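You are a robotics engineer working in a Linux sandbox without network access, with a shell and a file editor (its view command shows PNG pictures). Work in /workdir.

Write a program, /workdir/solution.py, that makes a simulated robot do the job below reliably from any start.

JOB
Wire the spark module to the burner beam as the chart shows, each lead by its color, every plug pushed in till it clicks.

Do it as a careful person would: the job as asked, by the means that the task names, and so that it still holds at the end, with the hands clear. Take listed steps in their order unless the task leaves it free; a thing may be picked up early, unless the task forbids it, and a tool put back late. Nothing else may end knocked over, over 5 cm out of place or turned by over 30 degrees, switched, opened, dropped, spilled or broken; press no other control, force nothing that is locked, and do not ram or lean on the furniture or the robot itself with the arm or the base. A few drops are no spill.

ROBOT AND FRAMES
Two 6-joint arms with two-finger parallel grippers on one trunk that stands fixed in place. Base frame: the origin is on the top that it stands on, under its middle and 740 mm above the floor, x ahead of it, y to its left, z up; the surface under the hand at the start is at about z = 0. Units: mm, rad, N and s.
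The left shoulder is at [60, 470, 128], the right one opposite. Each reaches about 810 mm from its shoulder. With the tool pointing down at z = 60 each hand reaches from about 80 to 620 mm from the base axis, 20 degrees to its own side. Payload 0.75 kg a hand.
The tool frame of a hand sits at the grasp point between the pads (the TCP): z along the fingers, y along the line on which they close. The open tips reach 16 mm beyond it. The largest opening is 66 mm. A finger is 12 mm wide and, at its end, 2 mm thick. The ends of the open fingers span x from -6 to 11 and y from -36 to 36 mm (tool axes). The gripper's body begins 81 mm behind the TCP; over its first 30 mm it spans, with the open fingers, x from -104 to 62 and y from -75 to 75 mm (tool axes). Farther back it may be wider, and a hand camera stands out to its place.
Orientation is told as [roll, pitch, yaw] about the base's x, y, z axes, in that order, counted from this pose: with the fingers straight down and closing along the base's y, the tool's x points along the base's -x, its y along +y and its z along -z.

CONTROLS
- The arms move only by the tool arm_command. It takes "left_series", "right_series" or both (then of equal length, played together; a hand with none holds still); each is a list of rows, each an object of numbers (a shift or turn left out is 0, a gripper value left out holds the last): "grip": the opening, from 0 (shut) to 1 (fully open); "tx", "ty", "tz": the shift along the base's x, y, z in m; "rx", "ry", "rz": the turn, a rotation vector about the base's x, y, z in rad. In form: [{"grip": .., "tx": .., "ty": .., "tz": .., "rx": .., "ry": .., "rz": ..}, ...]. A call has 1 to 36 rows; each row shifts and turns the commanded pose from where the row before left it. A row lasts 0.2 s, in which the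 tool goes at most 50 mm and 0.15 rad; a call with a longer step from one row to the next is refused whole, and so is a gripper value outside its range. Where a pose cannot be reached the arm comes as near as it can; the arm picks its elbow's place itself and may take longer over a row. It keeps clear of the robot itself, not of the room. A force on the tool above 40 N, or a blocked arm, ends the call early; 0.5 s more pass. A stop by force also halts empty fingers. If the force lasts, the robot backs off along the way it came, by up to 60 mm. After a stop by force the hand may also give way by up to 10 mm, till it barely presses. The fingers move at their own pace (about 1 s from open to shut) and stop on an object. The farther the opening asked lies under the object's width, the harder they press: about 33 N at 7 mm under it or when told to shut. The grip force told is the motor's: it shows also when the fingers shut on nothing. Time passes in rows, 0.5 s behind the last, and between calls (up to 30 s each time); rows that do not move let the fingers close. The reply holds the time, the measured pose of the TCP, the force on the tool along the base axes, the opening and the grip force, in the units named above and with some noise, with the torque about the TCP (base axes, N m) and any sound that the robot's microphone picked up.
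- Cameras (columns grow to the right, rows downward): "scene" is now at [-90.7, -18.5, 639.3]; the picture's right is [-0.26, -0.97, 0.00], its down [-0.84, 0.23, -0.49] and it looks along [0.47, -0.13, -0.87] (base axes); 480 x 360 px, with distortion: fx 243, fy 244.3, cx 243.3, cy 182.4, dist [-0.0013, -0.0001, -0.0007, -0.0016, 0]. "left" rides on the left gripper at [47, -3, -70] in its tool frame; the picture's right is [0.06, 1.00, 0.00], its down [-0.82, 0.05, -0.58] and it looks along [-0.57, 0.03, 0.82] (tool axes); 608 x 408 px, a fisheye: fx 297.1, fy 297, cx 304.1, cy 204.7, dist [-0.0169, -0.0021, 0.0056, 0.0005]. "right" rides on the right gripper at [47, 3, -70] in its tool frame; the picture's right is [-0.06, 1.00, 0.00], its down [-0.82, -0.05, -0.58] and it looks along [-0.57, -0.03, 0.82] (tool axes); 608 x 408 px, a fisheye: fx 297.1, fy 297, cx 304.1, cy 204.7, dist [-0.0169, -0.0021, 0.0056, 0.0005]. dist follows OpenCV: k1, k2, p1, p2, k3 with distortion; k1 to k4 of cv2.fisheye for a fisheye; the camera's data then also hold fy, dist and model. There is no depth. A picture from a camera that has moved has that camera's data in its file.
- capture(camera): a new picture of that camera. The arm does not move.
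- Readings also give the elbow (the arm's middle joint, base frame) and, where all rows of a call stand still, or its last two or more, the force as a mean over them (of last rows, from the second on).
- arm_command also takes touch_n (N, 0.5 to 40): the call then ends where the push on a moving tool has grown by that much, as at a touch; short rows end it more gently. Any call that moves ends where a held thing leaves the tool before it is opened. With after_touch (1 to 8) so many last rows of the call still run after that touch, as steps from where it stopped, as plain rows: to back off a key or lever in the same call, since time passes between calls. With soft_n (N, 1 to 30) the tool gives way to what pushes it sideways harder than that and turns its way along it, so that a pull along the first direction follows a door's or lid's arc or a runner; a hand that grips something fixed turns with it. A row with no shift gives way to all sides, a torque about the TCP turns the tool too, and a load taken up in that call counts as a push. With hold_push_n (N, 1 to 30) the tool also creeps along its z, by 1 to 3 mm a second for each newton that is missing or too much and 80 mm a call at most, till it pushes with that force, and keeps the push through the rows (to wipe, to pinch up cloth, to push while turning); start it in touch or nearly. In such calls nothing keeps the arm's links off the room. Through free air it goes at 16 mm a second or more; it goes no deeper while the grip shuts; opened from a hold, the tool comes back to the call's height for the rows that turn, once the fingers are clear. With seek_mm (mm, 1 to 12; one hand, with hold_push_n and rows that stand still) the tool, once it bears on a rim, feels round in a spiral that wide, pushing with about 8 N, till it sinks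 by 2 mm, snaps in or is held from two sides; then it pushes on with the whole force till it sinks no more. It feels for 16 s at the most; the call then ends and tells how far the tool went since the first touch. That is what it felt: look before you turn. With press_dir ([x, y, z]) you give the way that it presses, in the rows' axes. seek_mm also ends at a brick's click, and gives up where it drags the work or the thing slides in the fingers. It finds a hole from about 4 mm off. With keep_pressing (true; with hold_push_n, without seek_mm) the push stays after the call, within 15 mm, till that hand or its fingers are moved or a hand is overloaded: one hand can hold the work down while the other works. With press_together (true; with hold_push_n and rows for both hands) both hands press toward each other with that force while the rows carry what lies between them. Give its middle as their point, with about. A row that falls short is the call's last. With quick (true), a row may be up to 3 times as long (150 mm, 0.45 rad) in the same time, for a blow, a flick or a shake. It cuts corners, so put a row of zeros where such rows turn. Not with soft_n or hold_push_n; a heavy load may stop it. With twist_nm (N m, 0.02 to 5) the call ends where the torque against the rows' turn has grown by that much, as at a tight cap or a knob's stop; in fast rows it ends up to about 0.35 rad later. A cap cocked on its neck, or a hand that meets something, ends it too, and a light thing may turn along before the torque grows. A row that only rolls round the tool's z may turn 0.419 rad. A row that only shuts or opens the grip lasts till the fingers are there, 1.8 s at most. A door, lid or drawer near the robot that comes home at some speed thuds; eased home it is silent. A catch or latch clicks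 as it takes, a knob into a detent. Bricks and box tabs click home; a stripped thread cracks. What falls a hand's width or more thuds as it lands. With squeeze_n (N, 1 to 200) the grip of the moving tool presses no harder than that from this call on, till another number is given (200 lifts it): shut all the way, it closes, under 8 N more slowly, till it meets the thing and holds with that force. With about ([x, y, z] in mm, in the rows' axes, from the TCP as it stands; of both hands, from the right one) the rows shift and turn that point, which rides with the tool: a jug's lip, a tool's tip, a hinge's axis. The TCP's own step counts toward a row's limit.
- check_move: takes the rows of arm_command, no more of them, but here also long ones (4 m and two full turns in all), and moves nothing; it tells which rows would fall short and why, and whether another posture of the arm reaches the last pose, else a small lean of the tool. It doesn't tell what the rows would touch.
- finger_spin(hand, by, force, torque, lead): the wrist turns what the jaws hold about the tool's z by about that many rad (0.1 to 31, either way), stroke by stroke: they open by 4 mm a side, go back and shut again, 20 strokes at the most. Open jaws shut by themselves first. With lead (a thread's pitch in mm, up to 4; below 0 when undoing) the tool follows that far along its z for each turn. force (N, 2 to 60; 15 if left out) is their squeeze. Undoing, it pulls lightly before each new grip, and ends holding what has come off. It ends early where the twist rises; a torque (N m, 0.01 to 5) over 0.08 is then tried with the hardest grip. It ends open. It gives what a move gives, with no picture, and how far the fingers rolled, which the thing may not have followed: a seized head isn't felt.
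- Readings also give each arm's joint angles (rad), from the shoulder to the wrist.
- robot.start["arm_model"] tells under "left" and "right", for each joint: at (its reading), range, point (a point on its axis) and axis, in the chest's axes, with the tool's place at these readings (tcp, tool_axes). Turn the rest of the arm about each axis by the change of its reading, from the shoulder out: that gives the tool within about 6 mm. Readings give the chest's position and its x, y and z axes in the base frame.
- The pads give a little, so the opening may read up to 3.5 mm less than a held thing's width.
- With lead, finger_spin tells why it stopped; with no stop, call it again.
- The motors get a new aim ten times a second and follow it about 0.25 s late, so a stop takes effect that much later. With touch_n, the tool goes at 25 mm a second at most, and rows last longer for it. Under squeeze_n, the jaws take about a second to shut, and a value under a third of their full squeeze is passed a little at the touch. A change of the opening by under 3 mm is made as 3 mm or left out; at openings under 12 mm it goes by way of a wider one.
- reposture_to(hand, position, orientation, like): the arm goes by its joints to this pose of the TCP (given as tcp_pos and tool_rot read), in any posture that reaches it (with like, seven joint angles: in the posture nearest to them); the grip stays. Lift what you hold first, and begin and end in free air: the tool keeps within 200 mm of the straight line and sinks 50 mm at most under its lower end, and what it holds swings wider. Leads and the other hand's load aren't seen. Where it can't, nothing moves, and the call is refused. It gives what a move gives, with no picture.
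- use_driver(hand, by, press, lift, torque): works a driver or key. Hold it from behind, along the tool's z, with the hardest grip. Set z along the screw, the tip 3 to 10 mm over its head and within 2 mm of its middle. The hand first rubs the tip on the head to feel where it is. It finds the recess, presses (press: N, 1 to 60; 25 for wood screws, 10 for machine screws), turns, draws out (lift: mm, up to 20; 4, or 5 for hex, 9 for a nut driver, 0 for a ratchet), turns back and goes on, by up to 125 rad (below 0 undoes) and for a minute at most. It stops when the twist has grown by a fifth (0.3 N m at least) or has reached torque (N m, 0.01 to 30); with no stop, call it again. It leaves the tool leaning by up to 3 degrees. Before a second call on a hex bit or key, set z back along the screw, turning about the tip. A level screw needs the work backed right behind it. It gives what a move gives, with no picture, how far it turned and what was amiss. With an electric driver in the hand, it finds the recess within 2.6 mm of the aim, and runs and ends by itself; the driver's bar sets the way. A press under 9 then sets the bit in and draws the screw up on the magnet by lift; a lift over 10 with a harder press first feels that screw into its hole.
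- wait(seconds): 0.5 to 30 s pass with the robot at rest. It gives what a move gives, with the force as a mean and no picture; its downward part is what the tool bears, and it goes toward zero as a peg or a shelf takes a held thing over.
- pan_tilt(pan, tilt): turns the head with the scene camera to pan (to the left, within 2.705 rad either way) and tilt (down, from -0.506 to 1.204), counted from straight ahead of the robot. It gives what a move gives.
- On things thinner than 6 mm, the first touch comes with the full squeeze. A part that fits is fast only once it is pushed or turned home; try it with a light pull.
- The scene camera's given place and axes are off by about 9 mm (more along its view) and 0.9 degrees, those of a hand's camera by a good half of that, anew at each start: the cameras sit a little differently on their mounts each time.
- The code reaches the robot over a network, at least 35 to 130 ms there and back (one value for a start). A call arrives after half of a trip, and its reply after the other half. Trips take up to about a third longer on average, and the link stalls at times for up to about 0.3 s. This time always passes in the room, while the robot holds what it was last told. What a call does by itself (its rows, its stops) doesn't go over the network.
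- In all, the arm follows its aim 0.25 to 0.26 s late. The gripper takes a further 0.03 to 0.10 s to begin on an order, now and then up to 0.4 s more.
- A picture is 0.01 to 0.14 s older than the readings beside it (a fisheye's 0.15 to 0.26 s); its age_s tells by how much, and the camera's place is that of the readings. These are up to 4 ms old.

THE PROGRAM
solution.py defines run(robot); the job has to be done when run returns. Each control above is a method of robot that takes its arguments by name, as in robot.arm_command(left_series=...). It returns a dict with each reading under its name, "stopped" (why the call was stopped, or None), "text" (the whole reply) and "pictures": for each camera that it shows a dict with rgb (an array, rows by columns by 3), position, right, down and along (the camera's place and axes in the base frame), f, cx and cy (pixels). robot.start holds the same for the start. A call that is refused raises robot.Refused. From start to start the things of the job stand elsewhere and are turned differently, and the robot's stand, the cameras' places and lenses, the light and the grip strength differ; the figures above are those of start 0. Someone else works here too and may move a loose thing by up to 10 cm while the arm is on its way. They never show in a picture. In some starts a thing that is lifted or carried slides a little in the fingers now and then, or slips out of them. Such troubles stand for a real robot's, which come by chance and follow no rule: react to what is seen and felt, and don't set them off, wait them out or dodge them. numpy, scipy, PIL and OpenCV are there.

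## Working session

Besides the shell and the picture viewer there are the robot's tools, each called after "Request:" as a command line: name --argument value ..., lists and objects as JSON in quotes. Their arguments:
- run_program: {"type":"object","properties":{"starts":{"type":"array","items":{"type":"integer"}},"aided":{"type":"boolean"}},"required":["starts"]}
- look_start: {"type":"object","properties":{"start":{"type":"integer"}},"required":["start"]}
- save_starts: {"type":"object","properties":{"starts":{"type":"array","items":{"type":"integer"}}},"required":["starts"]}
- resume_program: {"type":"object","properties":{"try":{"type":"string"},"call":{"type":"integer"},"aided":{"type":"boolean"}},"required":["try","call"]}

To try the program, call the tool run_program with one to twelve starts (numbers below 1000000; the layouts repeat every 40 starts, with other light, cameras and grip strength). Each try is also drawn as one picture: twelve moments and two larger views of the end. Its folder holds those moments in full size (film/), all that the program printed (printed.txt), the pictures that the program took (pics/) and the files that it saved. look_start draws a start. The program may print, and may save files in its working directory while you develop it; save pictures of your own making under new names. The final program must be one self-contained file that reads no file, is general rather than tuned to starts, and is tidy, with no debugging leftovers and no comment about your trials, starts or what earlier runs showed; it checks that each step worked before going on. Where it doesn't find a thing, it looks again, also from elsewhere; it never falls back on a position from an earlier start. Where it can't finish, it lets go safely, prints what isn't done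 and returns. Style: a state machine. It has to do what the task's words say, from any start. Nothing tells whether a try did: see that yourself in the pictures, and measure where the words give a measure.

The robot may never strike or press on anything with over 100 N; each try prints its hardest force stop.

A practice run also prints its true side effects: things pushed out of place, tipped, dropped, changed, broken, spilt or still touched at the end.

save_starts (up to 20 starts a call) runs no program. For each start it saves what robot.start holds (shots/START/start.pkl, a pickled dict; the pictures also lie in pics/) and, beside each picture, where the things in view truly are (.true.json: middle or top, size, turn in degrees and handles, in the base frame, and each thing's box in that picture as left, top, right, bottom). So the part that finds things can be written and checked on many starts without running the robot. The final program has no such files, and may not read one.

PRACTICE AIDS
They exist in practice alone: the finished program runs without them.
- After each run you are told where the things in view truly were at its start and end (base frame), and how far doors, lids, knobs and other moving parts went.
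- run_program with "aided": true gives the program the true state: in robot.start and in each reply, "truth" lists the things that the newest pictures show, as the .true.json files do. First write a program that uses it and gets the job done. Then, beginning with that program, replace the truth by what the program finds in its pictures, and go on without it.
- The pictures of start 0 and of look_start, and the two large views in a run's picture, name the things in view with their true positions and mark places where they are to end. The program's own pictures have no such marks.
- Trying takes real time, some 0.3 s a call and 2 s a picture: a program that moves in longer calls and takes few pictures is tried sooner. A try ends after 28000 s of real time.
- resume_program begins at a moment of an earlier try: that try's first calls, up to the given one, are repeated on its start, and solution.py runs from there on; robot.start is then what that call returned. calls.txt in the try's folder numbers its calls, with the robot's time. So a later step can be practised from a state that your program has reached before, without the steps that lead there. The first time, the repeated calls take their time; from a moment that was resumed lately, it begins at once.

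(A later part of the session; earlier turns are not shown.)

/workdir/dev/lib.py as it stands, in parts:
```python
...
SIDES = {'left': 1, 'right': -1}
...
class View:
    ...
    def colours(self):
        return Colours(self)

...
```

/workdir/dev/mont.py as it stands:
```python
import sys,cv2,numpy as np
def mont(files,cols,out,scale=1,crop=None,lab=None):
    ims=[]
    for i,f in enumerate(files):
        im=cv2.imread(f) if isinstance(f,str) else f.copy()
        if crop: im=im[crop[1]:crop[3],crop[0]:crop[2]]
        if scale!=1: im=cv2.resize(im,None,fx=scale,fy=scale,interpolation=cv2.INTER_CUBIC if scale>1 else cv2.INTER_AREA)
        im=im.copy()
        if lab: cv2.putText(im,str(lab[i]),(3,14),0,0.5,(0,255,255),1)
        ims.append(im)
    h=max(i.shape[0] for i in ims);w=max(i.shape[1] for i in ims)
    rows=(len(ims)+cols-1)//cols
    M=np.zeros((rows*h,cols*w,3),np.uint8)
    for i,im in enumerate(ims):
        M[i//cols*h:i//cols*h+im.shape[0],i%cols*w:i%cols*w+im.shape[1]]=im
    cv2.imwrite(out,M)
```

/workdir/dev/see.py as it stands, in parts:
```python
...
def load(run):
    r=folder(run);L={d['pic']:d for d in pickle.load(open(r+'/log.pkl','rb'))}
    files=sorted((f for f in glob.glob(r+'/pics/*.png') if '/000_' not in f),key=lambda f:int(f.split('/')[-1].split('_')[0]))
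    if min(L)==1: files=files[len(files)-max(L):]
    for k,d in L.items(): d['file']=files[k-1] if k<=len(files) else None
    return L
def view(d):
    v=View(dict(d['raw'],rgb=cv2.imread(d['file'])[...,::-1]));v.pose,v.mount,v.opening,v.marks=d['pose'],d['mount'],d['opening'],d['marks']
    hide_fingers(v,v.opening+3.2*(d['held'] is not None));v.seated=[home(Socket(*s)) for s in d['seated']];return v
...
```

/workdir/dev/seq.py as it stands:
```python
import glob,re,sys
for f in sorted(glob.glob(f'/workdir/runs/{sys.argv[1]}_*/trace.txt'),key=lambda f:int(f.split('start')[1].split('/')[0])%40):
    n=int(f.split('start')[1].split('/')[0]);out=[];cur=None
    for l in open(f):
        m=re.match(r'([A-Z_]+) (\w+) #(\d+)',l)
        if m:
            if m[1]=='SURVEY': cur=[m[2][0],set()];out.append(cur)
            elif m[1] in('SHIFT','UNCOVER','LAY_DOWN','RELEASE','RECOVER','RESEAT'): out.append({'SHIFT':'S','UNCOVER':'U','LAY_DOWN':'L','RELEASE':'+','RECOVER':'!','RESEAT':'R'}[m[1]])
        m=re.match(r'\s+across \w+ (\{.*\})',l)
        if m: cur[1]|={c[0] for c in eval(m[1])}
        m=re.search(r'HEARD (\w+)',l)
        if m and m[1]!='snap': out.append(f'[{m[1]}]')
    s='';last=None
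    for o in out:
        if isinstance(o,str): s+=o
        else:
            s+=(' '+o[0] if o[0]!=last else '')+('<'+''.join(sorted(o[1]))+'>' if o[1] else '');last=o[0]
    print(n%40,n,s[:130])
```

Request:
run_program --starts '[4121,4113,4193,4154,4177,4161,4202,4166,4170,4186,4180,4164]' --aided true

```text
start 4121: the program ran to its end; ended at 881 s after 456 calls; force stops 0; side effects: none; picture: runs/035_start4121/film.png
truly, at the start (base frame, mm): red lead middle [211.0, -62.0, 3.0]; red plug middle [333.0, -47.0, 7.0], turned -102.0 degrees; red plug middle [317.0, -125.0, 7.0], turned -102.0 degrees; yellow lead middle [261.0, -300.0, 4.0]; yellow plug middle [373.0, -247.0, 6.0], turned -84.0 degrees; yellow plug middle [382.0, -327.0, 6.0], turned -84.0 degrees; blue lead middle [227.0, 54.0, 4.0]; blue plug middle [343.0, 73.0, 6.0], turned -98.0 degrees; blue plug middle [343.0, 26.0, 7.0], turned -87.0 degrees; white lead middle [247.0, -253.0, 3.0]; white plug middle [359.0, -201.0, 7.0], turned -84.0 degrees; white plug middle [368.0, -281.0, 7.0], turned -84.0 degrees; green lead middle [297.0, 70.0, 3.0]; green plug middle [405.0, 127.0, 7.0], turned -84.0 degrees; green plug middle [421.0, 48.0, 7.0], turned -81.0 degrees
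truly, at the end (base frame, mm): red lead middle [338.0, 47.0, 15.0]; red plug middle [459.0, 145.0, 32.0], turned -90.0 degrees; red plug middle [427.0, -66.0, 32.0], turned -90.0 degrees; yellow lead middle [342.0, 25.0, 18.0]; yellow plug middle [427.0, -32.0, 32.0], turned -90.0 degrees; yellow plug middle [459.0, 65.0, 32.0], turned -90.0 degrees; blue lead middle [332.0, -219.0, 15.0]; blue plug middle [427.0, -134.0, 32.0], turned -90.0 degrees; blue plug middle [459.0, -285.0, 32.0], turned -90.0 degrees; white lead middle [345.0, -233.0, 21.0]; white plug middle [427.0, -100.0, 32.0], turned -90.0 degrees; white plug middle [459.0, -355.0, 32.0], turned -90.0 degrees; green lead middle [329.0, -207.0, 17.0]; green plug middle [427.0, -168.0, 32.0], turned -90.0 degrees; green plug middle [459.0, -220.0, 32.0], turned -90.0 degrees
REACH: the yellow plug is no longer where it was
All leads are plugged in as the chart shows.
calls 456 pics 146 sim 881.1 real 2008 white:4 red:2 PUSH:10 blue:3 SHIFT:4 green:3 yellow:6 RECOVER:1 UNCOVER:2

start 4113: the program ran to its end; ended at 857 s after 452 calls; force stops 0; side effects: none; picture: runs/035_start4113/film.png
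truly, at the start (base frame, mm): red lead middle [310.0, 54.0, 4.0]; red plug middle [428.0, 85.0, 7.0], turned -95.0 degrees; red plug middle [422.0, 6.0, 7.0], turned -95.0 degrees; yellow lead middle [336.0, -366.0, 3.0]; yellow plug middle [456.0, -334.0, 7.0], turned -94.0 degrees; yellow plug middle [450.0, -414.0, 7.0], turned -94.0 degrees; blue lead middle [226.0, -36.0, 3.0]; blue plug middle [335.0, 21.0, 7.0], turned -82.0 degrees; blue plug middle [347.0, -59.0, 7.0], turned -82.0 degrees; white lead middle [326.0, -253.0, 3.0]; white plug middle [432.0, -190.0, 7.0], turned -78.0 degrees; white plug middle [449.0, -268.0, 7.0], turned -78.0 degrees; green lead middle [328.0, 201.0, 3.0]; green plug middle [410.0, 294.0, 7.0], turned -60.0 degrees; green plug middle [450.0, 225.0, 7.0], turned -60.0 degrees
truly, at the end (base frame, mm): red lead middle [388.0, 95.0, 15.0]; red plug middle [509.0, 195.0, 32.0], turned -90.0 degrees; red plug middle [477.0, -16.0, 32.0], turned -90.0 degrees; yellow lead middle [379.0, 76.0, 16.0]; yellow plug middle [509.0, 115.0, 32.0], turned -90.0 degrees; yellow plug middle [477.0, 18.0, 32.0], turned -90.0 degrees; blue lead middle [382.0, -171.0, 14.0]; blue plug middle [477.0, -84.0, 32.0], turned -90.0 degrees; blue plug middle [509.0, -235.0, 32.0], turned -90.0 degrees; white lead middle [396.0, -182.0, 18.0]; white plug middle [477.0, -50.0, 32.0], turned -90.0 degrees; white plug middle [509.0, -305.0, 32.0], turned -90.0 degrees; green lead middle [380.0, -163.0, 17.0]; green plug middle [477.0, -118.0, 32.0], turned -90.0 degrees; green plug middle [509.0, -170.0, 32.0], turned -90.0 degrees
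All leads are plugged in as the chart shows.
calls 452 pics 146 sim 857.3 real 1918 blue:4 red:2 PUSH:10 UNCOVER:2 white:3 SHIFT:3 yellow:3 green:4

start 4193: the program ran to its end; ended at 830 s after 446 calls; force stops 0; side effects: none; picture: runs/035_start4193/film.png
truly, at the start (base frame, mm): red lead middle [310.0, 54.0, 4.0]; red plug middle [428.0, 85.0, 7.0], turned -95.0 degrees; red plug middle [422.0, 6.0, 7.0], turned -95.0 degrees; yellow lead middle [336.0, -366.0, 3.0]; yellow plug middle [456.0, -334.0, 7.0], turned -94.0 degrees; yellow plug middle [450.0, -414.0, 7.0], turned -94.0 degrees; blue lead middle [226.0, -36.0, 3.0]; blue plug middle [335.0, 21.0, 7.0], turned -82.0 degrees; blue plug middle [347.0, -59.0, 7.0], turned -82.0 degrees; white lead middle [326.0, -253.0, 3.0]; white plug middle [432.0, -190.0, 7.0], turned -78.0 degrees; white plug middle [449.0, -268.0, 7.0], turned -78.0 degrees; green lead middle [328.0, 201.0, 3.0]; green plug middle [410.0, 294.0, 7.0], turned -60.0 degrees; green plug middle [450.0, 225.0, 7.0], turned -60.0 degrees
truly, at the end (base frame, mm): red lead middle [388.0, 95.0, 15.0]; red plug middle [509.0, 195.0, 32.0], turned -90.0 degrees; red plug middle [477.0, -16.0, 32.0], turned -90.0 degrees; yellow lead middle [380.0, 80.0, 16.0]; yellow plug middle [509.0, 115.0, 32.0], turned -90.0 degrees; yellow plug middle [477.0, 18.0, 32.0], turned -90.0 degrees; blue lead middle [382.0, -172.0, 14.0]; blue plug middle [477.0, -84.0, 32.0], turned -90.0 degrees; blue plug middle [509.0, -235.0, 32.0], turned -90.0 degrees; white lead middle [396.0, -182.0, 18.0]; white plug middle [477.0, -50.0, 32.0], turned -90.0 degrees; white plug middle [509.0, -305.0, 32.0], turned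 -90.0 degrees; green lead middle [380.0, -164.0, 17.0]; green plug middle [477.0, -118.0, 32.0], turned -90.0 degrees; green plug middle [509.0, -170.0, 32.0], turned -90.0 degrees
All leads are plugged in as the chart shows.
calls 446 pics 143 sim 830.0 real 1846 blue:4 red:2 PUSH:10 UNCOVER:1 white:3 SHIFT:3 yellow:3 green:4 LAY_DOWN:1

start 4154: the program ran to its end; ended at 901 s after 487 calls; force stops 0; side effects: none; picture: runs/035_start4154/film.png
truly, at the start (base frame, mm): red lead middle [320.0, 20.0, 3.0]; red plug middle [436.0, -21.0, 7.0], turned -129.0 degrees; red plug middle [387.0, -83.0, 7.0], turned -128.0 degrees; yellow lead middle [235.0, -281.0, 3.0]; yellow plug middle [356.0, -304.0, 7.0], turned -119.0 degrees; yellow plug middle [317.0, -373.0, 7.0], turned -119.0 degrees; blue lead middle [242.0, 122.0, 4.0]; blue plug middle [366.0, 108.0, 7.0], turned -114.0 degrees; blue plug middle [331.0, 38.0, 7.0], turned -115.0 degrees; white lead middle [351.0, -159.0, 3.0]; white plug middle [474.0, -155.0, 7.0], turned -107.0 degrees; white plug middle [451.0, -231.0, 7.0], turned -107.0 degrees; green lead middle [251.0, 234.0, 3.0]; green plug middle [359.0, 294.0, 7.0], turned -80.0 degrees; green plug middle [373.0, 215.0, 7.0], turned -80.0 degrees
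truly, at the end (base frame, mm): red lead middle [388.0, 96.0, 15.0]; red plug middle [509.0, 195.0, 32.0], turned -90.0 degrees; red plug middle [477.0, -16.0, 32.0], turned -90.0 degrees; yellow lead middle [380.0, 81.0, 16.0]; yellow plug middle [509.0, 115.0, 32.0], turned -90.0 degrees; yellow plug middle [477.0, 18.0, 32.0], turned -90.0 degrees; blue lead middle [382.0, -170.0, 15.0]; blue plug middle [477.0, -84.0, 32.0], turned -90.0 degrees; blue plug middle [509.0, -235.0, 32.0], turned -90.0 degrees; white lead middle [396.0, -182.0, 15.0]; white plug middle [477.0, -50.0, 32.0], turned -90.0 degrees; white plug middle [508.0, -305.0, 32.0], turned -90.0 degrees; green lead middle [380.0, -164.0, 17.0]; green plug middle [477.0, -118.0, 32.0], turned -90.0 degrees; green plug middle [509.0, -170.0, 32.0], turned -90.0 degrees
All leads are plugged in as the chart shows.
calls 487 pics 158 sim 901.4 real 1964 red:4 white:2 PUSH:10 blue:5 SHIFT:3 UNCOVER:2 LAY_DOWN:1 yellow:3 green:3

start 4177: the program ran to its end; ended at 869 s after 452 calls; force stops 0; side effects: none; picture: runs/035_start4177/film.png
truly, at the start (base frame, mm): red lead middle [255.0, -87.0, 4.0]; red plug middle [377.0, -82.0, 6.0], turned -106.0 degrees; red plug middle [355.0, -159.0, 7.0], turned -106.0 degrees; yellow lead middle [167.0, -291.0, 4.0]; yellow plug middle [286.0, -317.0, 7.0], turned -123.0 degrees; yellow plug middle [246.0, -387.0, 7.0], turned -122.0 degrees; blue lead middle [169.0, -29.0, 3.0]; blue plug middle [292.0, -15.0, 7.0], turned -102.0 degrees; blue plug middle [275.0, -93.0, 7.0], turned -102.0 degrees; white lead middle [254.0, -252.0, 3.0]; white plug middle [365.0, -198.0, 7.0], turned -83.0 degrees; white plug middle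 [375.0, -278.0, 7.0], turned -83.0 degrees; green lead middle [260.0, 237.0, 3.0]; green plug middle [382.0, 260.0, 7.0], turned -98.0 degrees; green plug middle [370.0, 181.0, 7.0], turned -98.0 degrees
truly, at the end (base frame, mm): red lead middle [338.0, 46.0, 15.0]; red plug middle [459.0, 145.0, 32.0], turned -90.0 degrees; red plug middle [427.0, -66.0, 32.0], turned -90.0 degrees; yellow lead middle [330.0, 31.0, 16.0]; yellow plug middle [459.0, 65.0, 32.0], turned -90.0 degrees; yellow plug middle [427.0, -32.0, 32.0], turned -90.0 degrees; blue lead middle [332.0, -218.0, 14.0]; blue plug middle [427.0, -134.0, 32.0], turned -90.0 degrees; blue plug middle [459.0, -285.0, 32.0], turned -90.0 degrees; white lead middle [346.0, -233.0, 18.0]; white plug middle [427.0, -100.0, 32.0], turned -90.0 degrees; white plug middle [459.0, -355.0, 32.0], turned -90.0 degrees; green lead middle [330.0, -214.0, 18.0]; green plug middle [427.0, -168.0, 32.0], turned -90.0 degrees; green plug middle [459.0, -220.0, 32.0], turned -90.0 degrees
All leads are plugged in as the chart shows.
calls 452 pics 148 sim 868.8 real 1981 red:2 PUSH:10 white:4 blue:3 UNCOVER:1 yellow:3 SHIFT:3 green:4 LAY_DOWN:1

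start 4161: the program ran to its end; ended at 783 s after 431 calls; force stops 0; side effects: none; picture: runs/035_start4161/film.png
truly, at the start (base frame, mm): red lead middle [211.0, -62.0, 3.0]; red plug middle [333.0, -47.0, 7.0], turned -102.0 degrees; red plug middle [317.0, -125.0, 7.0], turned -102.0 degrees; yellow lead middle [261.0, -300.0, 4.0]; yellow plug middle [373.0, -247.0, 6.0], turned -84.0 degrees; yellow plug middle [382.0, -327.0, 6.0], turned -84.0 degrees; blue lead middle [227.0, 54.0, 4.0]; blue plug middle [343.0, 73.0, 6.0], turned -98.0 degrees; blue plug middle [343.0, 26.0, 7.0], turned -87.0 degrees; white lead middle [247.0, -253.0, 3.0]; white plug middle [359.0, -201.0, 7.0], turned -84.0 degrees; white plug middle [368.0, -281.0, 7.0], turned -84.0 degrees; green lead middle [297.0, 70.0, 3.0]; green plug middle [405.0, 127.0, 7.0], turned -84.0 degrees; green plug middle [421.0, 48.0, 7.0], turned -81.0 degrees
truly, at the end (base frame, mm): red lead middle [338.0, 47.0, 16.0]; red plug middle [459.0, 145.0, 32.0], turned -90.0 degrees; red plug middle [427.0, -66.0, 32.0], turned -90.0 degrees; yellow lead middle [329.0, 27.0, 16.0]; yellow plug middle [459.0, 65.0, 32.0], turned -90.0 degrees; yellow plug middle [427.0, -32.0, 32.0], turned -90.0 degrees; blue lead middle [332.0, -219.0, 15.0]; blue plug middle [427.0, -134.0, 32.0], turned -90.0 degrees; blue plug middle [459.0, -285.0, 32.0], turned -90.0 degrees; white lead middle [345.0, -233.0, 21.0]; white plug middle [427.0, -100.0, 32.0], turned -90.0 degrees; white plug middle [459.0, -355.0, 32.0], turned -90.0 degrees; green lead middle [329.0, -207.0, 16.0]; green plug middle [427.0, -168.0, 32.0], turned -90.0 degrees; green plug middle [459.0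, -220.0, 32.0], turned -90.0 degrees
All leads are plugged in as the chart shows.
calls 431 pics 139 sim 782.9 real 1837 white:4 red:2 PUSH:11 blue:3 SHIFT:3 green:3 yellow:3 UNCOVER:1

start 4202: the program ran to its end; ended at 937 s after 478 calls; force stops 0; side effects: none; picture: runs/035_start4202/film.png
truly, at the start (base frame, mm): red lead middle [274.0, -12.0, 4.0]; red plug middle [397.0, -12.0, 7.0], turned -108.0 degrees; red plug middle [372.0, -88.0, 7.0], turned -109.0 degrees; yellow lead middle [223.0, -262.0, 3.0]; yellow plug middle [352.0, -272.0, 7.0], turned -118.0 degrees; yellow plug middle [308.0, -342.0, 7.0], turned -105.0 degrees; blue lead middle [334.0, 52.0, 3.0]; blue plug middle [430.0, 129.0, 7.0], turned -70.0 degrees; blue plug middle [457.0, 54.0, 7.0], turned -70.0 degrees; white lead middle [252.0, -219.0, 4.0]; white plug middle [343.0, -136.0, 6.0], turned -68.0 degrees; white plug middle [375.0, -210.0, 6.0], turned -67.0 degrees; green lead middle [207.0, 141.0, 3.0]; green plug middle [322.0, 187.0, 7.0], turned -87.0 degrees; green plug middle [326.0, 107.0, 7.0], turned -87.0 degrees
truly, at the end (base frame, mm): red lead middle [388.0, 97.0, 15.0]; red plug middle [509.0, 195.0, 32.0], turned -90.0 degrees; red plug middle [477.0, -16.0, 32.0], turned -90.0 degrees; yellow lead middle [380.0, 82.0, 16.0]; yellow plug middle [509.0, 115.0, 32.0], turned -90.0 degrees; yellow plug middle [477.0, 18.0, 32.0], turned -90.0 degrees; blue lead middle [382.0, -169.0, 15.0]; blue plug middle [477.0, -84.0, 32.0], turned -90.0 degrees; blue plug middle [509.0, -235.0, 32.0], turned -90.0 degrees; white lead middle [395.0, -182.0, 21.0]; white plug middle [477.0, -50.0, 32.0], turned -90.0 degrees; white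 plug middle [509.0, -305.0, 32.0], turned -90.0 degrees; green lead middle [384.0, -174.0, 17.0]; green plug middle [477.0, -118.0, 32.0], turned -90.0 degrees; green plug middle [509.0, -170.0, 32.0], turned -90.0 degrees
All leads are plugged in as the chart shows.
calls 478 pics 150 sim 936.6 real 2097 red:2 PUSH:10 white:5 blue:4 SHIFT:4 UNCOVER:2 green:3 yellow:4 LAY_DOWN:1

start 4166: the program ran to its end; ended at 782 s after 398 calls; force stops 0; side effects: none; picture: runs/035_start4166/film.png
truly, at the start (base frame, mm): red lead middle [261.0, -32.0, 3.0]; red plug middle [385.0, -3.0, 7.0], turned -89.0 degrees; red plug middle [370.0, -80.0, 7.0], turned -99.0 degrees; yellow lead middle [345.0, -383.0, 3.0]; yellow plug middle [411.0, -279.0, 7.0], turned -51.0 degrees; yellow plug middle [461.0, -341.0, 7.0], turned -51.0 degrees; blue lead middle [257.0, 92.0, 3.0]; blue plug middle [363.0, 153.0, 7.0], turned -77.0 degrees; blue plug middle [380.0, 75.0, 7.0], turned -81.0 degrees; white lead middle [242.0, -123.0, 3.0]; white plug middle [365.0, -133.0, 7.0], turned -113.0 degrees; white plug middle [333.0, -206.0, 7.0], turned -113.0 degrees; green lead middle [334.0, 245.0, 3.0]; green plug middle [453.0, 278.0, 7.0], turned -93.0 degrees; green plug middle [448.0, 198.0, 7.0], turned -93.0 degrees
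truly, at the end (base frame, mm): red lead middle [388.0, 97.0, 16.0]; red plug middle [509.0, 195.0, 32.0], turned -90.0 degrees; red plug middle [477.0, -16.0, 32.0], turned -90.0 degrees; yellow lead middle [379.0, 80.0, 17.0]; yellow plug middle [509.0, 115.0, 32.0], turned -90.0 degrees; yellow plug middle [477.0, 18.0, 32.0], turned -90.0 degrees; blue lead middle [382.0, -170.0, 15.0]; white lead middle [396.0, -183.0, 16.0]; white plug middle [477.0, -50.0, 32.0], turned -90.0 degrees; white plug middle [509.0, -305.0, 32.0], turned -90.0 degrees; green lead middle [380.0, -164.0, 17.0]
All leads are plugged in as the chart shows.
calls 398 pics 127 sim 781.6 real 1746 red:2 PUSH:10 white:2 blue:3 SHIFT:3 yellow:3 green:3

start 4170: the program ran to its end; ended at 834 s after 445 calls; force stops 0; side effects: none; picture: runs/035_start4170/film.png
truly, at the start (base frame, mm): red lead middle [272.0, -98.0, 3.0]; red plug middle [363.0, -14.0, 7.0], turned -66.0 degrees; red plug middle [395.0, -87.0, 7.0], turned -66.0 degrees; yellow lead middle [204.0, -272.0, 3.0]; yellow plug middle [298.0, -193.0, 7.0], turned -69.0 degrees; yellow plug middle [327.0, -267.0, 7.0], turned -69.0 degrees; blue lead middle [255.0, 115.0, 3.0]; blue plug middle [378.0, 126.0, 7.0], turned -104.0 degrees; blue plug middle [358.0, 48.0, 7.0], turned -104.0 degrees; white lead middle [322.0, -226.0, 6.0]; white plug middle [411.0, -141.0, 7.0], turned -67.0 degrees; white plug middle [443.0, -215.0, 7.0], turned -67.0 degrees; green lead middle [332.0, 185.0, 3.0]; green plug middle [422.0, 247.0, 7.0], turned -60.0 degrees; green plug middle [462.0, 178.0, 7.0], turned -60.0 degrees
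truly, at the end (base frame, mm): red lead middle [388.0, 96.0, 16.0]; red plug middle [509.0, 195.0, 32.0], turned -90.0 degrees; red plug middle [477.0, -16.0, 32.0], turned -90.0 degrees; yellow lead middle [380.0, 81.0, 17.0]; yellow plug middle [509.0, 115.0, 32.0], turned -90.0 degrees; yellow plug middle [477.0, 18.0, 32.0], turned -90.0 degrees; blue lead middle [382.0, -169.0, 15.0]; blue plug middle [477.0, -84.0, 32.0], turned -90.0 degrees; blue plug middle [509.0, -235.0, 32.0], turned -90.0 degrees; white lead middle [396.0, -183.0, 14.0]; white plug middle [477.0, -50.0, 32.0], turned -90.0 degrees; white plug middle [509.0, -305.0, 32.0], turned -90.0 degrees; green lead middle [380.0, -126.0, 17.0]; green plug middle [477.0, -118.0, 32.0], turned -90.0 degrees; green plug middle [509.0, -170.0, 32.0], turned -90.0 degrees
All leads are plugged in as the chart shows.
calls 445 pics 142 sim 834.0 real 1926 white:2 PUSH:10 red:3 SHIFT:4 blue:3 green:3 yellow:4 LAY_DOWN:1

start 4186: the program ran to its end; ended at 791 s after 424 calls; force stops 0; side effects: none; picture: runs/035_start4186/film.png
truly, at the start (base frame, mm): red lead middle [313.0, -66.0, 5.0]; red plug middle [437.0, -69.0, 7.0], turned -115.0 degrees; red plug middle [403.0, -141.0, 7.0], turned -115.0 degrees; yellow lead middle [291.0, -309.0, 3.0]; yellow plug middle [397.0, -246.0, 7.0], turned -78.0 degrees; yellow plug middle [413.0, -324.0, 7.0], turned -78.0 degrees; blue lead middle [291.0, 74.0, 3.0]; blue plug middle [415.0, 71.0, 7.0], turned -110.0 degrees; blue plug middle [387.0, -4.0, 7.0], turned -110.0 degrees; white lead middle [219.0, -165.0, 3.0]; white plug middle [330.0, -112.0, 7.0], turned -84.0 degrees; white plug middle [339.0, -192.0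, 7.0], turned -84.0 degrees; green lead middle [349.0, 237.0, 3.0]; green plug middle [473.0, 231.0, 7.0], turned -111.0 degrees; green plug middle [444.0, 157.0, 7.0], turned -111.0 degrees
truly, at the end (base frame, mm): red lead middle [388.0, 41.0, 16.0]; red plug middle [509.0, 145.0, 32.0], turned -90.0 degrees; red plug middle [477.0, -66.0, 32.0], turned -90.0 degrees; yellow lead middle [380.0, 32.0, 17.0]; yellow plug middle [509.0, 65.0, 32.0], turned -90.0 degrees; yellow plug middle [477.0, -32.0, 32.0], turned -90.0 degrees; blue lead middle [382.0, -218.0, 15.0]; blue plug middle [477.0, -134.0, 32.0], turned -90.0 degrees; blue plug middle [509.0, -285.0, 32.0], turned -90.0 degrees; white lead middle [396.0, -233.0, 15.0]; white plug middle [477.0, -100.0, 32.0], turned -90.0 degrees; white plug middle [509.0, -355.0, 32.0], turned -90.0 degrees; green lead middle [380.0, -213.0, 17.0]; green plug middle [477.0, -168.0, 32.0], turned -90.0 degrees; green plug middle [509.0, -220.0, 32.0], turned -90.0 degrees
All leads are plugged in as the chart shows.
calls 424 pics 140 sim 790.9 real 1877 red:2 PUSH:10 white:2 blue:3 SHIFT:3 yellow:3 green:3

start 4180: the program ran to its end; ended at 983 s after 495 calls; force stops 0; side effects: none; picture: runs/035_start4180/film.png
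truly, at the start (base frame, mm): red lead middle [316.0, -66.0, 3.0]; red plug middle [434.0, -29.0, 7.0], turned -91.0 degrees; red plug middle [432.0, -109.0, 7.0], turned -92.0 degrees; yellow lead middle [284.0, -254.0, 3.0]; yellow plug middle [406.0, -268.0, 7.0], turned -115.0 degrees; yellow plug middle [372.0, -340.0, 7.0], turned -115.0 degrees; blue lead middle [192.0, -57.0, 4.0]; blue plug middle [288.0, 28.0, 7.0], turned -64.0 degrees; blue plug middle [309.0, -49.0, 7.0], turned -66.0 degrees; white lead middle [211.0, -137.0, 4.0]; white plug middle [331.0, -126.0, 6.0], turned -102.0 degrees; white plug middle [319.0, -202.0, 7.0], turned -103.0 degrees; green lead middle [333.0, 272.0, 3.0]; green plug middle [456.0, 281.0, 7.0], turned -105.0 degrees; green plug middle [436.0, 203.0, 7.0], turned -105.0 degrees
truly, at the end (base frame, mm): red lead middle [388.0, 98.0, 16.0]; red plug middle [509.0, 195.0, 32.0], turned -90.0 degrees; red plug middle [477.0, -16.0, 32.0], turned -90.0 degrees; yellow lead middle [380.0, 82.0, 17.0]; yellow plug middle [509.0, 115.0, 32.0], turned -90.0 degrees; yellow plug middle [477.0, 18.0, 32.0], turned -90.0 degrees; blue lead middle [422.0, -120.0, 23.0]; blue plug middle [477.0, -84.0, 32.0], turned -90.0 degrees; blue plug middle [509.0, -235.0, 32.0], turned -90.0 degrees; white lead middle [396.0, -183.0, 16.0]; white plug middle [477.0, -50.0, 32.0], turned -90.0 degrees; white plug middle [509.0, -305.0, 32.0], turned -90.0 degrees; green lead middle [380.0, -164.0, 17.0]; green plug middle [477.0, -118.0, 32.0], turned -90.0 degrees; green plug middle [509.0, -170.0, 32.0], turned -90.0 degrees
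All leads are plugged in as the chart shows.
calls 495 pics 158 sim 982.5 real 2141 red:4 white:5 blue:3 SHIFT:4 PUSH:10 UNCOVER:3 yellow:3 green:4

start 4164: the program ran to its end; ended at 1112 s after 623 calls; force stops 1, the hardest at 40 N; side effects: none; picture: runs/035_start4164/film.png
truly, at the start (base frame, mm): red lead middle [286.0, -51.0, 3.0]; red plug middle [396.0, 8.0, 7.0], turned -81.0 degrees; red plug middle [407.0, -71.0, 7.0], turned -82.0 degrees; yellow lead middle [235.0, -261.0, 4.0]; yellow plug middle [358.0, -273.0, 7.0], turned -115.0 degrees; yellow plug middle [325.0, -347.0, 6.0], turned -115.0 degrees; blue lead middle [201.0, 0.0, 4.0]; blue plug middle [328.0, 32.0, 7.0], turned -94.0 degrees; blue plug middle [305.0, -58.0, 7.0], turned -94.0 degrees; white lead middle [251.0, -241.0, 4.0]; white plug middle [326.0, -142.0, 7.0], turned -55.0 degrees; white plug middle [368.0, -208.0, 6.0], turned -55.0 degrees; green lead middle [253.0, 160.0, 3.0]; green plug middle [325.0, 261.0, 7.0], turned -54.0 degrees; green plug middle [372.0, 195.0, 7.0], turned -54.0 degrees
truly, at the end (base frame, mm): red lead middle [415.0, 97.0, 15.0]; red plug middle [477.0, -16.0, 31.0], turned -91.0 degrees; red plug middle [509.0, 195.0, 32.0], turned -89.0 degrees; yellow lead middle [438.0, 0.0, 28.0]; yellow plug middle [509.0, 115.0, 32.0], turned -90.0 degrees; yellow plug middle [477.0, 17.0, 32.0], turned -90.0 degrees; blue lead middle [444.0, -105.0, 32.0]; blue plug middle [477.0, -84.0, 32.0], turned -90.0 degrees; blue plug middle [509.0, -235.0, 32.0], turned -90.0 degrees; white lead middle [440.0, -143.0, 26.0]; white plug middle [477.0, -50.0, 32.0], turned -90.0 degrees; white plug middle [509.0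, -304.0, 32.0], turned -92.0 degrees; green lead middle [380.0, -164.0, 18.0]; green plug middle [476.0, -118.0, 32.0], turned -90.0 degrees; green plug middle [509.0, -170.0, 32.0], turned -90.0 degrees
SURVEY: there is no way to shift the yellow lead
SURVEY: there is no way to shift the yellow lead
SURVEY: there is no way to shift the yellow lead
SURVEY: there is no way to shift the yellow lead
SURVEY: there is no way to shift the yellow lead
ALIGN: the green plug does not line up with its socket
PUSH: the green plug does not click
PUSH: the green plug does not click
All leads are plugged in as the chart shows.
calls 623 pics 211 sim 1112.2 real 2657 red:4 white:2 PUSH:15 4:1 RESEAT:2 blue:2 SHIFT:2 yellow:8 RECOVER:8 LAY_DOWN:1 green:6 C:1
```

```bash
cd /workdir/dev; python seq.py 035; grep -nE "^(PLAN|UNCOVER|LAY_DOWN|SHIFT|GRASP|RELEASE|SURVEY|RESEAT)|errand|TROUBLE|across|STOPPED" ../runs/035_start4164/trace.txt | cut -c1-170 | head -120; python - <<'E'
from see import *
L=load('35_4164')
print([(k,d['state'],d['colour']) for k,d in L.items() if d['state'] in('survey','plan')])
E
```

```text
1 4161  w<y> r++ b<r>S++ g<r>S++ y+U+ w<bg>S++
1 4121  w<y> r++ b<r>S++ g<r>S++ y<g>S+!UU+ w<bg>S++
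2 4202  r++ w<y> b<r>SU++ gS++ y<w>S+U+ w<bg>S+L+
4 4164  r<b> w+R++ b++ rS++ y<b>!<bw>!<bw>!<b>!<bw>!<bw>L<bw>++ gS+!!!+R+
6 4166  r++ w++ b<r>S++ yS++ gS++
10 4170  w++ r<w>S++ b<r>S++ g<r>S++ ySL++
17 4177  r++ w<y> b+U+ yS++ w<b>S++ gSL++
20 4180  r<b> w<b> b<w>S++ r<b>S++ wU+U+ y<w>S++ gS+U+
26 4186  r++ w++ b<r>S++ y<bw>S++ gS++
33 4193  b<r> r++ b+U+ w<b>S++ yS++ gSL++
33 4113  b<r> r++ b+U+ w<b>S++ yS++ gSU++
34 4154  r<b> w++ bSUL++ r+U+ yS++ gS++
54:SURVEY red #41 sim 85 real 294
59:     across red {'blue'} steps 50
60:     across red {'blue'} steps 50
66:SURVEY white #45 sim 93 real 325
72:     across white set() steps 9
73:     across white set() steps 0
74:PLAN white #47 sim 97 real 339
75:   errand right 0.3 False [-120.7 -158.5    6.6] y32.4 r0.0 -> ('beam', '4') [  19.2 -255.    32. ] y0.0 r0.0 roll 0.00
86:GRASP white #53 sim 107 real 361
105:     STOPPED stopped in row 4 (right hand): the force on the tool passed its limit at 40 N (the readings are from after the stop); the commanded pose is now the measu
106:RELEASE white #66 sim 129 real 420
115:RESEAT white #71 sim 136 real 436
123:GRASP white #76 sim 144 real 455
129:RELEASE white #79 sim 150 real 463
146:PLAN white #88 sim 165 real 495
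147:   errand right 0.3 False [-161.9  -91.7    7.7] y41.1 r0.0 -> ('module', 'C') [-12.8   0.   32. ] y0.0 r0.0 roll 0.00
158:GRASP white #94 sim 176 real 521
179:RELEASE white #107 sim 197 real 580
193:SURVEY blue #114 sim 209 real 621
198:     across blue set() steps 50
199:     across blue set() steps 50
200:PLAN blue #116 sim 214 real 636
201:   errand right 0.5 False [-183.6   -7.     4.5] y-3.3 r-0.0 -> ('beam', '3') [  19.2 -185.    32. ] y0.0 r0.0 roll 0.00
212:GRASP blue #122 sim 225 real 659
234:RELEASE blue #136 sim 250 real 717
248:PLAN blue #143 sim 261 real 742
249:   errand right 0.4 False [-184.9   52.2    3.2] y73.2 r0.0 -> ('module', 'D') [-12.8 -34.   32. ] y0.0 r0.0 roll 0.00
260:GRASP blue #149 sim 272 real 762
284:RELEASE blue #164 sim 295 real 822
298:SURVEY red #171 sim 306 real 847
304:     across red set() steps 50
305:     across red set() steps 1
308:   errand haul red right 0.55 False 37 [-224.8  -99.1    2. ] y95.7 r0.0 -> [-110.    28.7    6.5] y-22.9 r0.0
309:SHIFT red #175 sim 315 real 916
329:SURVEY red #191 sim 374 real 999
334:     across red set() steps 50
335:     across red set() steps 50
336:PLAN red #193 sim 378 real 1016
337:   errand right 0.5 False [-102.3   14.2    5.5] y-22.3 r-0.0 -> ('module', 'B') [-12.8  34.   32. ] y0.0 r0.0 roll 0.00
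348:GRASP red #199 sim 390 real 1040
369:RELEASE red #212 sim 412 real 1086
383:PLAN red #219 sim 424 real 1121
384:   errand left 0.5 False [-118.    28.6    4.7] y20.0 r0.0 -> ('beam', '1') [ 19.2 245.   32. ] y0.0 r0.0 roll 0.00
396:GRASP red #226 sim 438 real 1150
419:RELEASE red #240 sim 461 real 1198
434:SURVEY yellow #248 sim 473 real 1218
439:     across yellow set() steps 39
440:     across yellow {'blue'} steps 50
443:  TROUBLE there is no way to shift the yellow lead
452:SURVEY yellow #256 sim 498 real 1289
457:     across yellow {'blue'} steps 39
458:     across yellow {'white', 'blue'} steps 50
461:  TROUBLE there is no way to shift the yellow lead
470:SURVEY yellow #264 sim 519 real 1341
475:     across yellow {'white', 'blue'} steps 50
476:     across yellow {'blue'} steps 39
479:  TROUBLE there is no way to shift the yellow lead
488:SURVEY yellow #272 sim 540 real 1380
493:     across yellow {'blue'} steps 50
494:     across yellow {'blue'} steps 38
497:  TROUBLE there is no way to shift the yellow lead
506:SURVEY yellow #280 sim 560 real 1420
511:     across yellow {'white', 'blue'} steps 50
512:     across yellow {'blue'} steps 39
515:  TROUBLE there is no way to shift the yellow lead
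524:SURVEY yellow #288 sim 579 real 1453
529:     across yellow {'white', 'blue'} steps 50
530:     across yellow {'blue'} steps 38
531:PLAN yellow #290 sim 582 real 1462
534:   errand right 0.5 False [-116.1 -240.     9.8] y-114.4 r0.0 -> None [-130.    48.7    6.5] y0.0 r0.0 roll 0.00
545:GRASP yellow #298 sim 600 real 1497
548:LAY_DOWN yellow #299 sim 602 real 1500
558:SURVEY yellow #305 sim 615 real 1537
563:     across yellow set() steps 5
564:     across yellow {'white', 'blue'} steps 50
565:PLAN yellow #307 sim 618 real 1543
566:   errand left 0.5 False [-126.3   44.9    5.7] y10.6 r0.0 -> ('beam', '2') [ 19.2 165.   32. ] y0.0 r0.0 roll 0.00
578:GRASP yellow #314 sim 631 real 1566
599:RELEASE yellow #327 sim 651 real 1621
614:PLAN yellow #335 sim 664 real 1640
615:   errand right 0.5 False [-119.2 -201.     7.8] y-97.9 r-0.0 -> ('module', 'A') [-12.8  68.   32. ] y0.0 r0.0 roll 0.25
626:GRASP yellow #341 sim 674 real 1655
650:RELEASE yellow #356 sim 697 real 1747
665:SURVEY green #364 sim 712 real 1769
670:     across green set() steps 50
671:     across green set() steps 50
674:   errand haul green left 0.2 False 37 [-296.1  163.     2. ] y-47.8 r0.0 -> [-150.   110.3    6.5] y0.0 r0.0
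675:SHIFT green #368 sim 720 real 1793
695:SURVEY green #384 sim 762 real 1857
700:     across green set() steps 50
701:     across green set() steps 50
702:PLAN green #386 sim 765 real 1861
703:   errand right 0.5 False [-150.8   75.2    5.6] y-0.8 r0.0 -> ('beam', 'GND') [  19.2 -120.    32. ] y0.0 r0.0 roll 0.00
715:GRASP green #393 sim 777 real 1878
738:RELEASE green #407 sim 798 real 1931
752:PLAN green #414 sim 809 real 1947
753:   errand right 0.5 False [-153.1  133.6    4.8] y74.6 r0.0 -> ('module', 'GND') [-12.8 -68.   32. ] y0.0 r0.0 roll 0.00
764:GRASP green #420 sim 817 real 1958
824:  TROUBLE the green plug does not line up with its socket
836:PLAN green #466 sim 877 real 2159
837:   errand right 0.4 False [-135.1  -42.4    2.1] y42.6 r0.0 -> ('module', 'GND') [-12.8 -68.   32. ] y0.0 r0.0 roll 0.00
848:GRASP green #472 sim 887 real 2172
880:  TROUBLE the green plug does not click
892:PLAN green #500 sim 927 real 2279
893:   errand right 0.4 False [-125.4  -66.6    4. ] y29.6 r-0.0 -> ('module', 'GND') [-12.8 -68.   32. ] y0.0 r0.0 roll 0.00
904:GRASP green #506 sim 935 real 2291
936:  TROUBLE the green plug does not click
948:PLAN green #534 sim 974 real 2399
949:   errand right 0.4 False [-125.1  -66.9    3.7] y29.3 r-0.0 -> ('module', 'GND') [-12.8 -68.   32. ] y0.0 r0.0 roll 0.00
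960:GRASP green #540 sim 983 real 2412
984:RELEASE green #555 sim 1004 real 2475
1031:RESEAT white #572 sim 1031 real 2522
1045:GRASP white #581 sim 1040 real 2551
1050:RELEASE white #584 sim 1046 real 2572
[(19, 'survey', 'red'), (21, 'survey', 'white'), (42, 'survey', 'blue'), (60, 'survey', 'red'), (61, 'survey', 'red'), (65, 'survey', 'red'), (83, 'survey', 'yellow'), (84, 'survey', 'yellow'), (86, 'survey', 'yellow'), (87, 'survey', 'yellow'), (89, 'survey', 'yellow'), (90, 'survey', 'yellow'), (92, 'survey', 'yellow'), (93, 'survey', 'yellow'), (95, 'survey', 'yellow'), (96, 'survey', 'yellow'), (98, 'survey', 'yellow'), (99, 'plan', 'yellow'), (104, 'survey', 'yellow'), (122, 'survey', 'green'), (123, 'survey', 'green'), (127, 'survey', 'green')]
```

```bash
cd /workdir/dev; python see.py 35_4164 19,20,21,42,83,84,104,122,210 3 0.9; sed -n 60,75p ../runs/035_start4164/trace.txt | cut -c1-250
```

```text
     across red {'blue'} steps 50
CHOOSE red #43 sim 88 real 311
LOCATE white #43 sim 88 real 311
   #44 r mv [-172.1 -125.6  180. ] err [-0.2  0.  -0.5] rot [-0.1  0.4  0. ] F [7.7 9.5 3.1] w 65.9  st 0.00
   #45 pic20 r marks 13 jump [-0.  -0.1  0.1] cpu 1.7
     found white ['1.20 [-120.7 -158.5    6.6] y32.4 r-7.3', '1.13 [-163.2  -92.6    7.7] y35.0 r-8.5'] T[326.0, -142.0, 7.0] y35 r0 T[368.0, -208.0, 6.0] y35 r0
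SURVEY white #45 sim 93 real 325
   #46 r mv [-258.8 -175.   220. ] err [ 1.3 -1.  -0.2] rot [-0.1 -0.1  0.1] F [6.4 7.1 2.3] w 65.9  st 0.00
   #47 pic21 r marks 6 jump [ 0.2 -0.  -0. ] cpu 0.8
     found white ['1.18 [-119.9 -157.7    6.7] y31.0 r-13.5'] T[326.0, -142.0, 7.0] y35 r0 T[368.0, -208.0, 6.0] y35 r0
     found white ['1.18 [-119.9 -157.7    6.7] y31.0 r-13.5'] T[326.0, -142.0, 7.0] y35 r0 T[368.0, -208.0, 6.0] y35 r0
     refit white NONE T[326.0, -142.0, 7.0] y35 r0 T[368.0, -208.0, 6.0] y35 r0
     across white set() steps 9
     across white set() steps 0
PLAN white #47 sim 97 real 339
   errand right 0.3 False [-120.7 -158.5    6.6] y32.4 r0.0 -> ('beam', '4') [  19.2 -255.    32. ] y0.0 r0.0 roll 0.00
```

View /workdir/v/a.png

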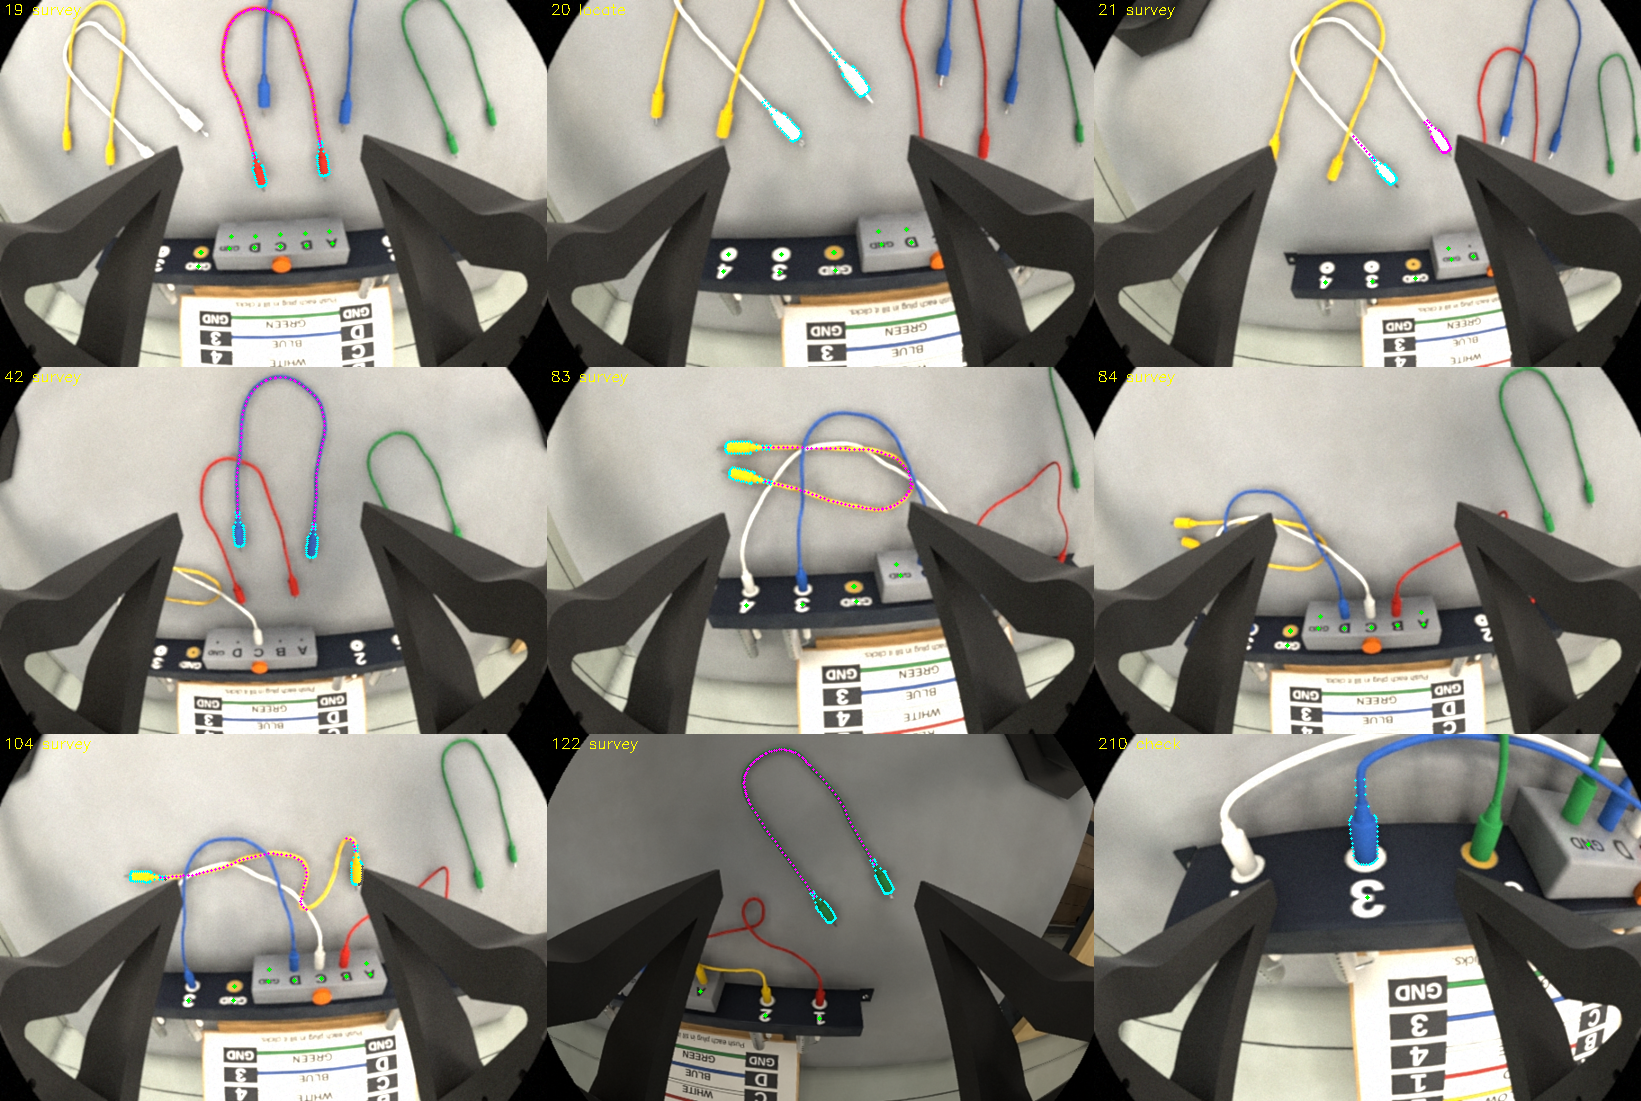

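```bash
cd /workdir/dev; cat > f3.py <<'E'
from see import *
import glob
L=load('35_4164')
ims=[]
for k in (21,20,83,19):
    v=view(L[k]);c=v.colours
    rgb = cv2.GaussianBlur(v.rgb, (0, 0), 0.6)
    bare = c.table & (rgb.min(2) > 0.72 * rgb.max(2)) & (v.grey > 45)
    print(k,np.median(rgb[bare],0),np.percentile(v.grey[bare],[1,10,50,90,99,99.7]))
    ims.append(v.rgb[...,::-1].astype(np.uint8));ims.append(cv2.cvtColor(np.uint8(np.clip((c.field['white']-1.5)*400,0,255)),cv2.COLOR_GRAY2BGR));m=ims[-2]//2;m[c.mask['white']]=(0,0,255);ims.append(m)
mont(ims,3,'/workdir/v/a.png')
# table levels over all debug runs
lv=[]
for r in sorted(glob.glob('/workdir/runs/03[2-5]_*')):
    L=load(r.split('/')[-1].replace('start',''))
    for side in SIDES:
        ks=[k for k,d in L.items() if d['side']==side and d['state'] in('survey','locate')][:3]
        x=[]
        for k in ks:
            v=view(L[k]);x.append(np.percentile(v.grey[v.colours.table],80))
        if x: lv.append((round(max(x)),r.split('/')[-1],side))
print(sorted(lv)[::-1][:14]);print(sorted(lv)[:5])
E
python f3.py
```

```text
21 [203.1 198.6 188.3] [ 56.9 160.3 196.7 217.3 252.7 254.7]
20 [192.4 188.1 178.7] [ 99.3 152.3 186.3 205.  253.  254.8]
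83 [197.4 193.2 183.5] [102.4 157.3 191.3 212.3 234.3 253.3]
19 [211.5 207.3 197.4] [118.8 171.7 205.3 232.7 253.3 255. ]
[(226, '035_start4164', 'right'), (218, '033_start4081', 'left'), (205, '034_start34', 'right'), (205, '033_start34', 'right'), (199, '032_start4007', 'right'), (195, '034_start34', 'left'), (190, '032_start4007', 'left'), (189, '033_start34', 'left'), (189, '032_start650573', 'left'), (186, '035_start4161', 'left'), (184, '034_start4073', 'right'), (183, '033_start4057', 'right'), (182, '034_start4114', 'left'), (181, '033_start4042', 'left')]
[(125, '032_start4023', 'right'), (126, '035_start4166', 'right'), (126, '035_start4180', 'right'), (129, '034_start4137', 'right'), (133, '032_start4010', 'right')]
```

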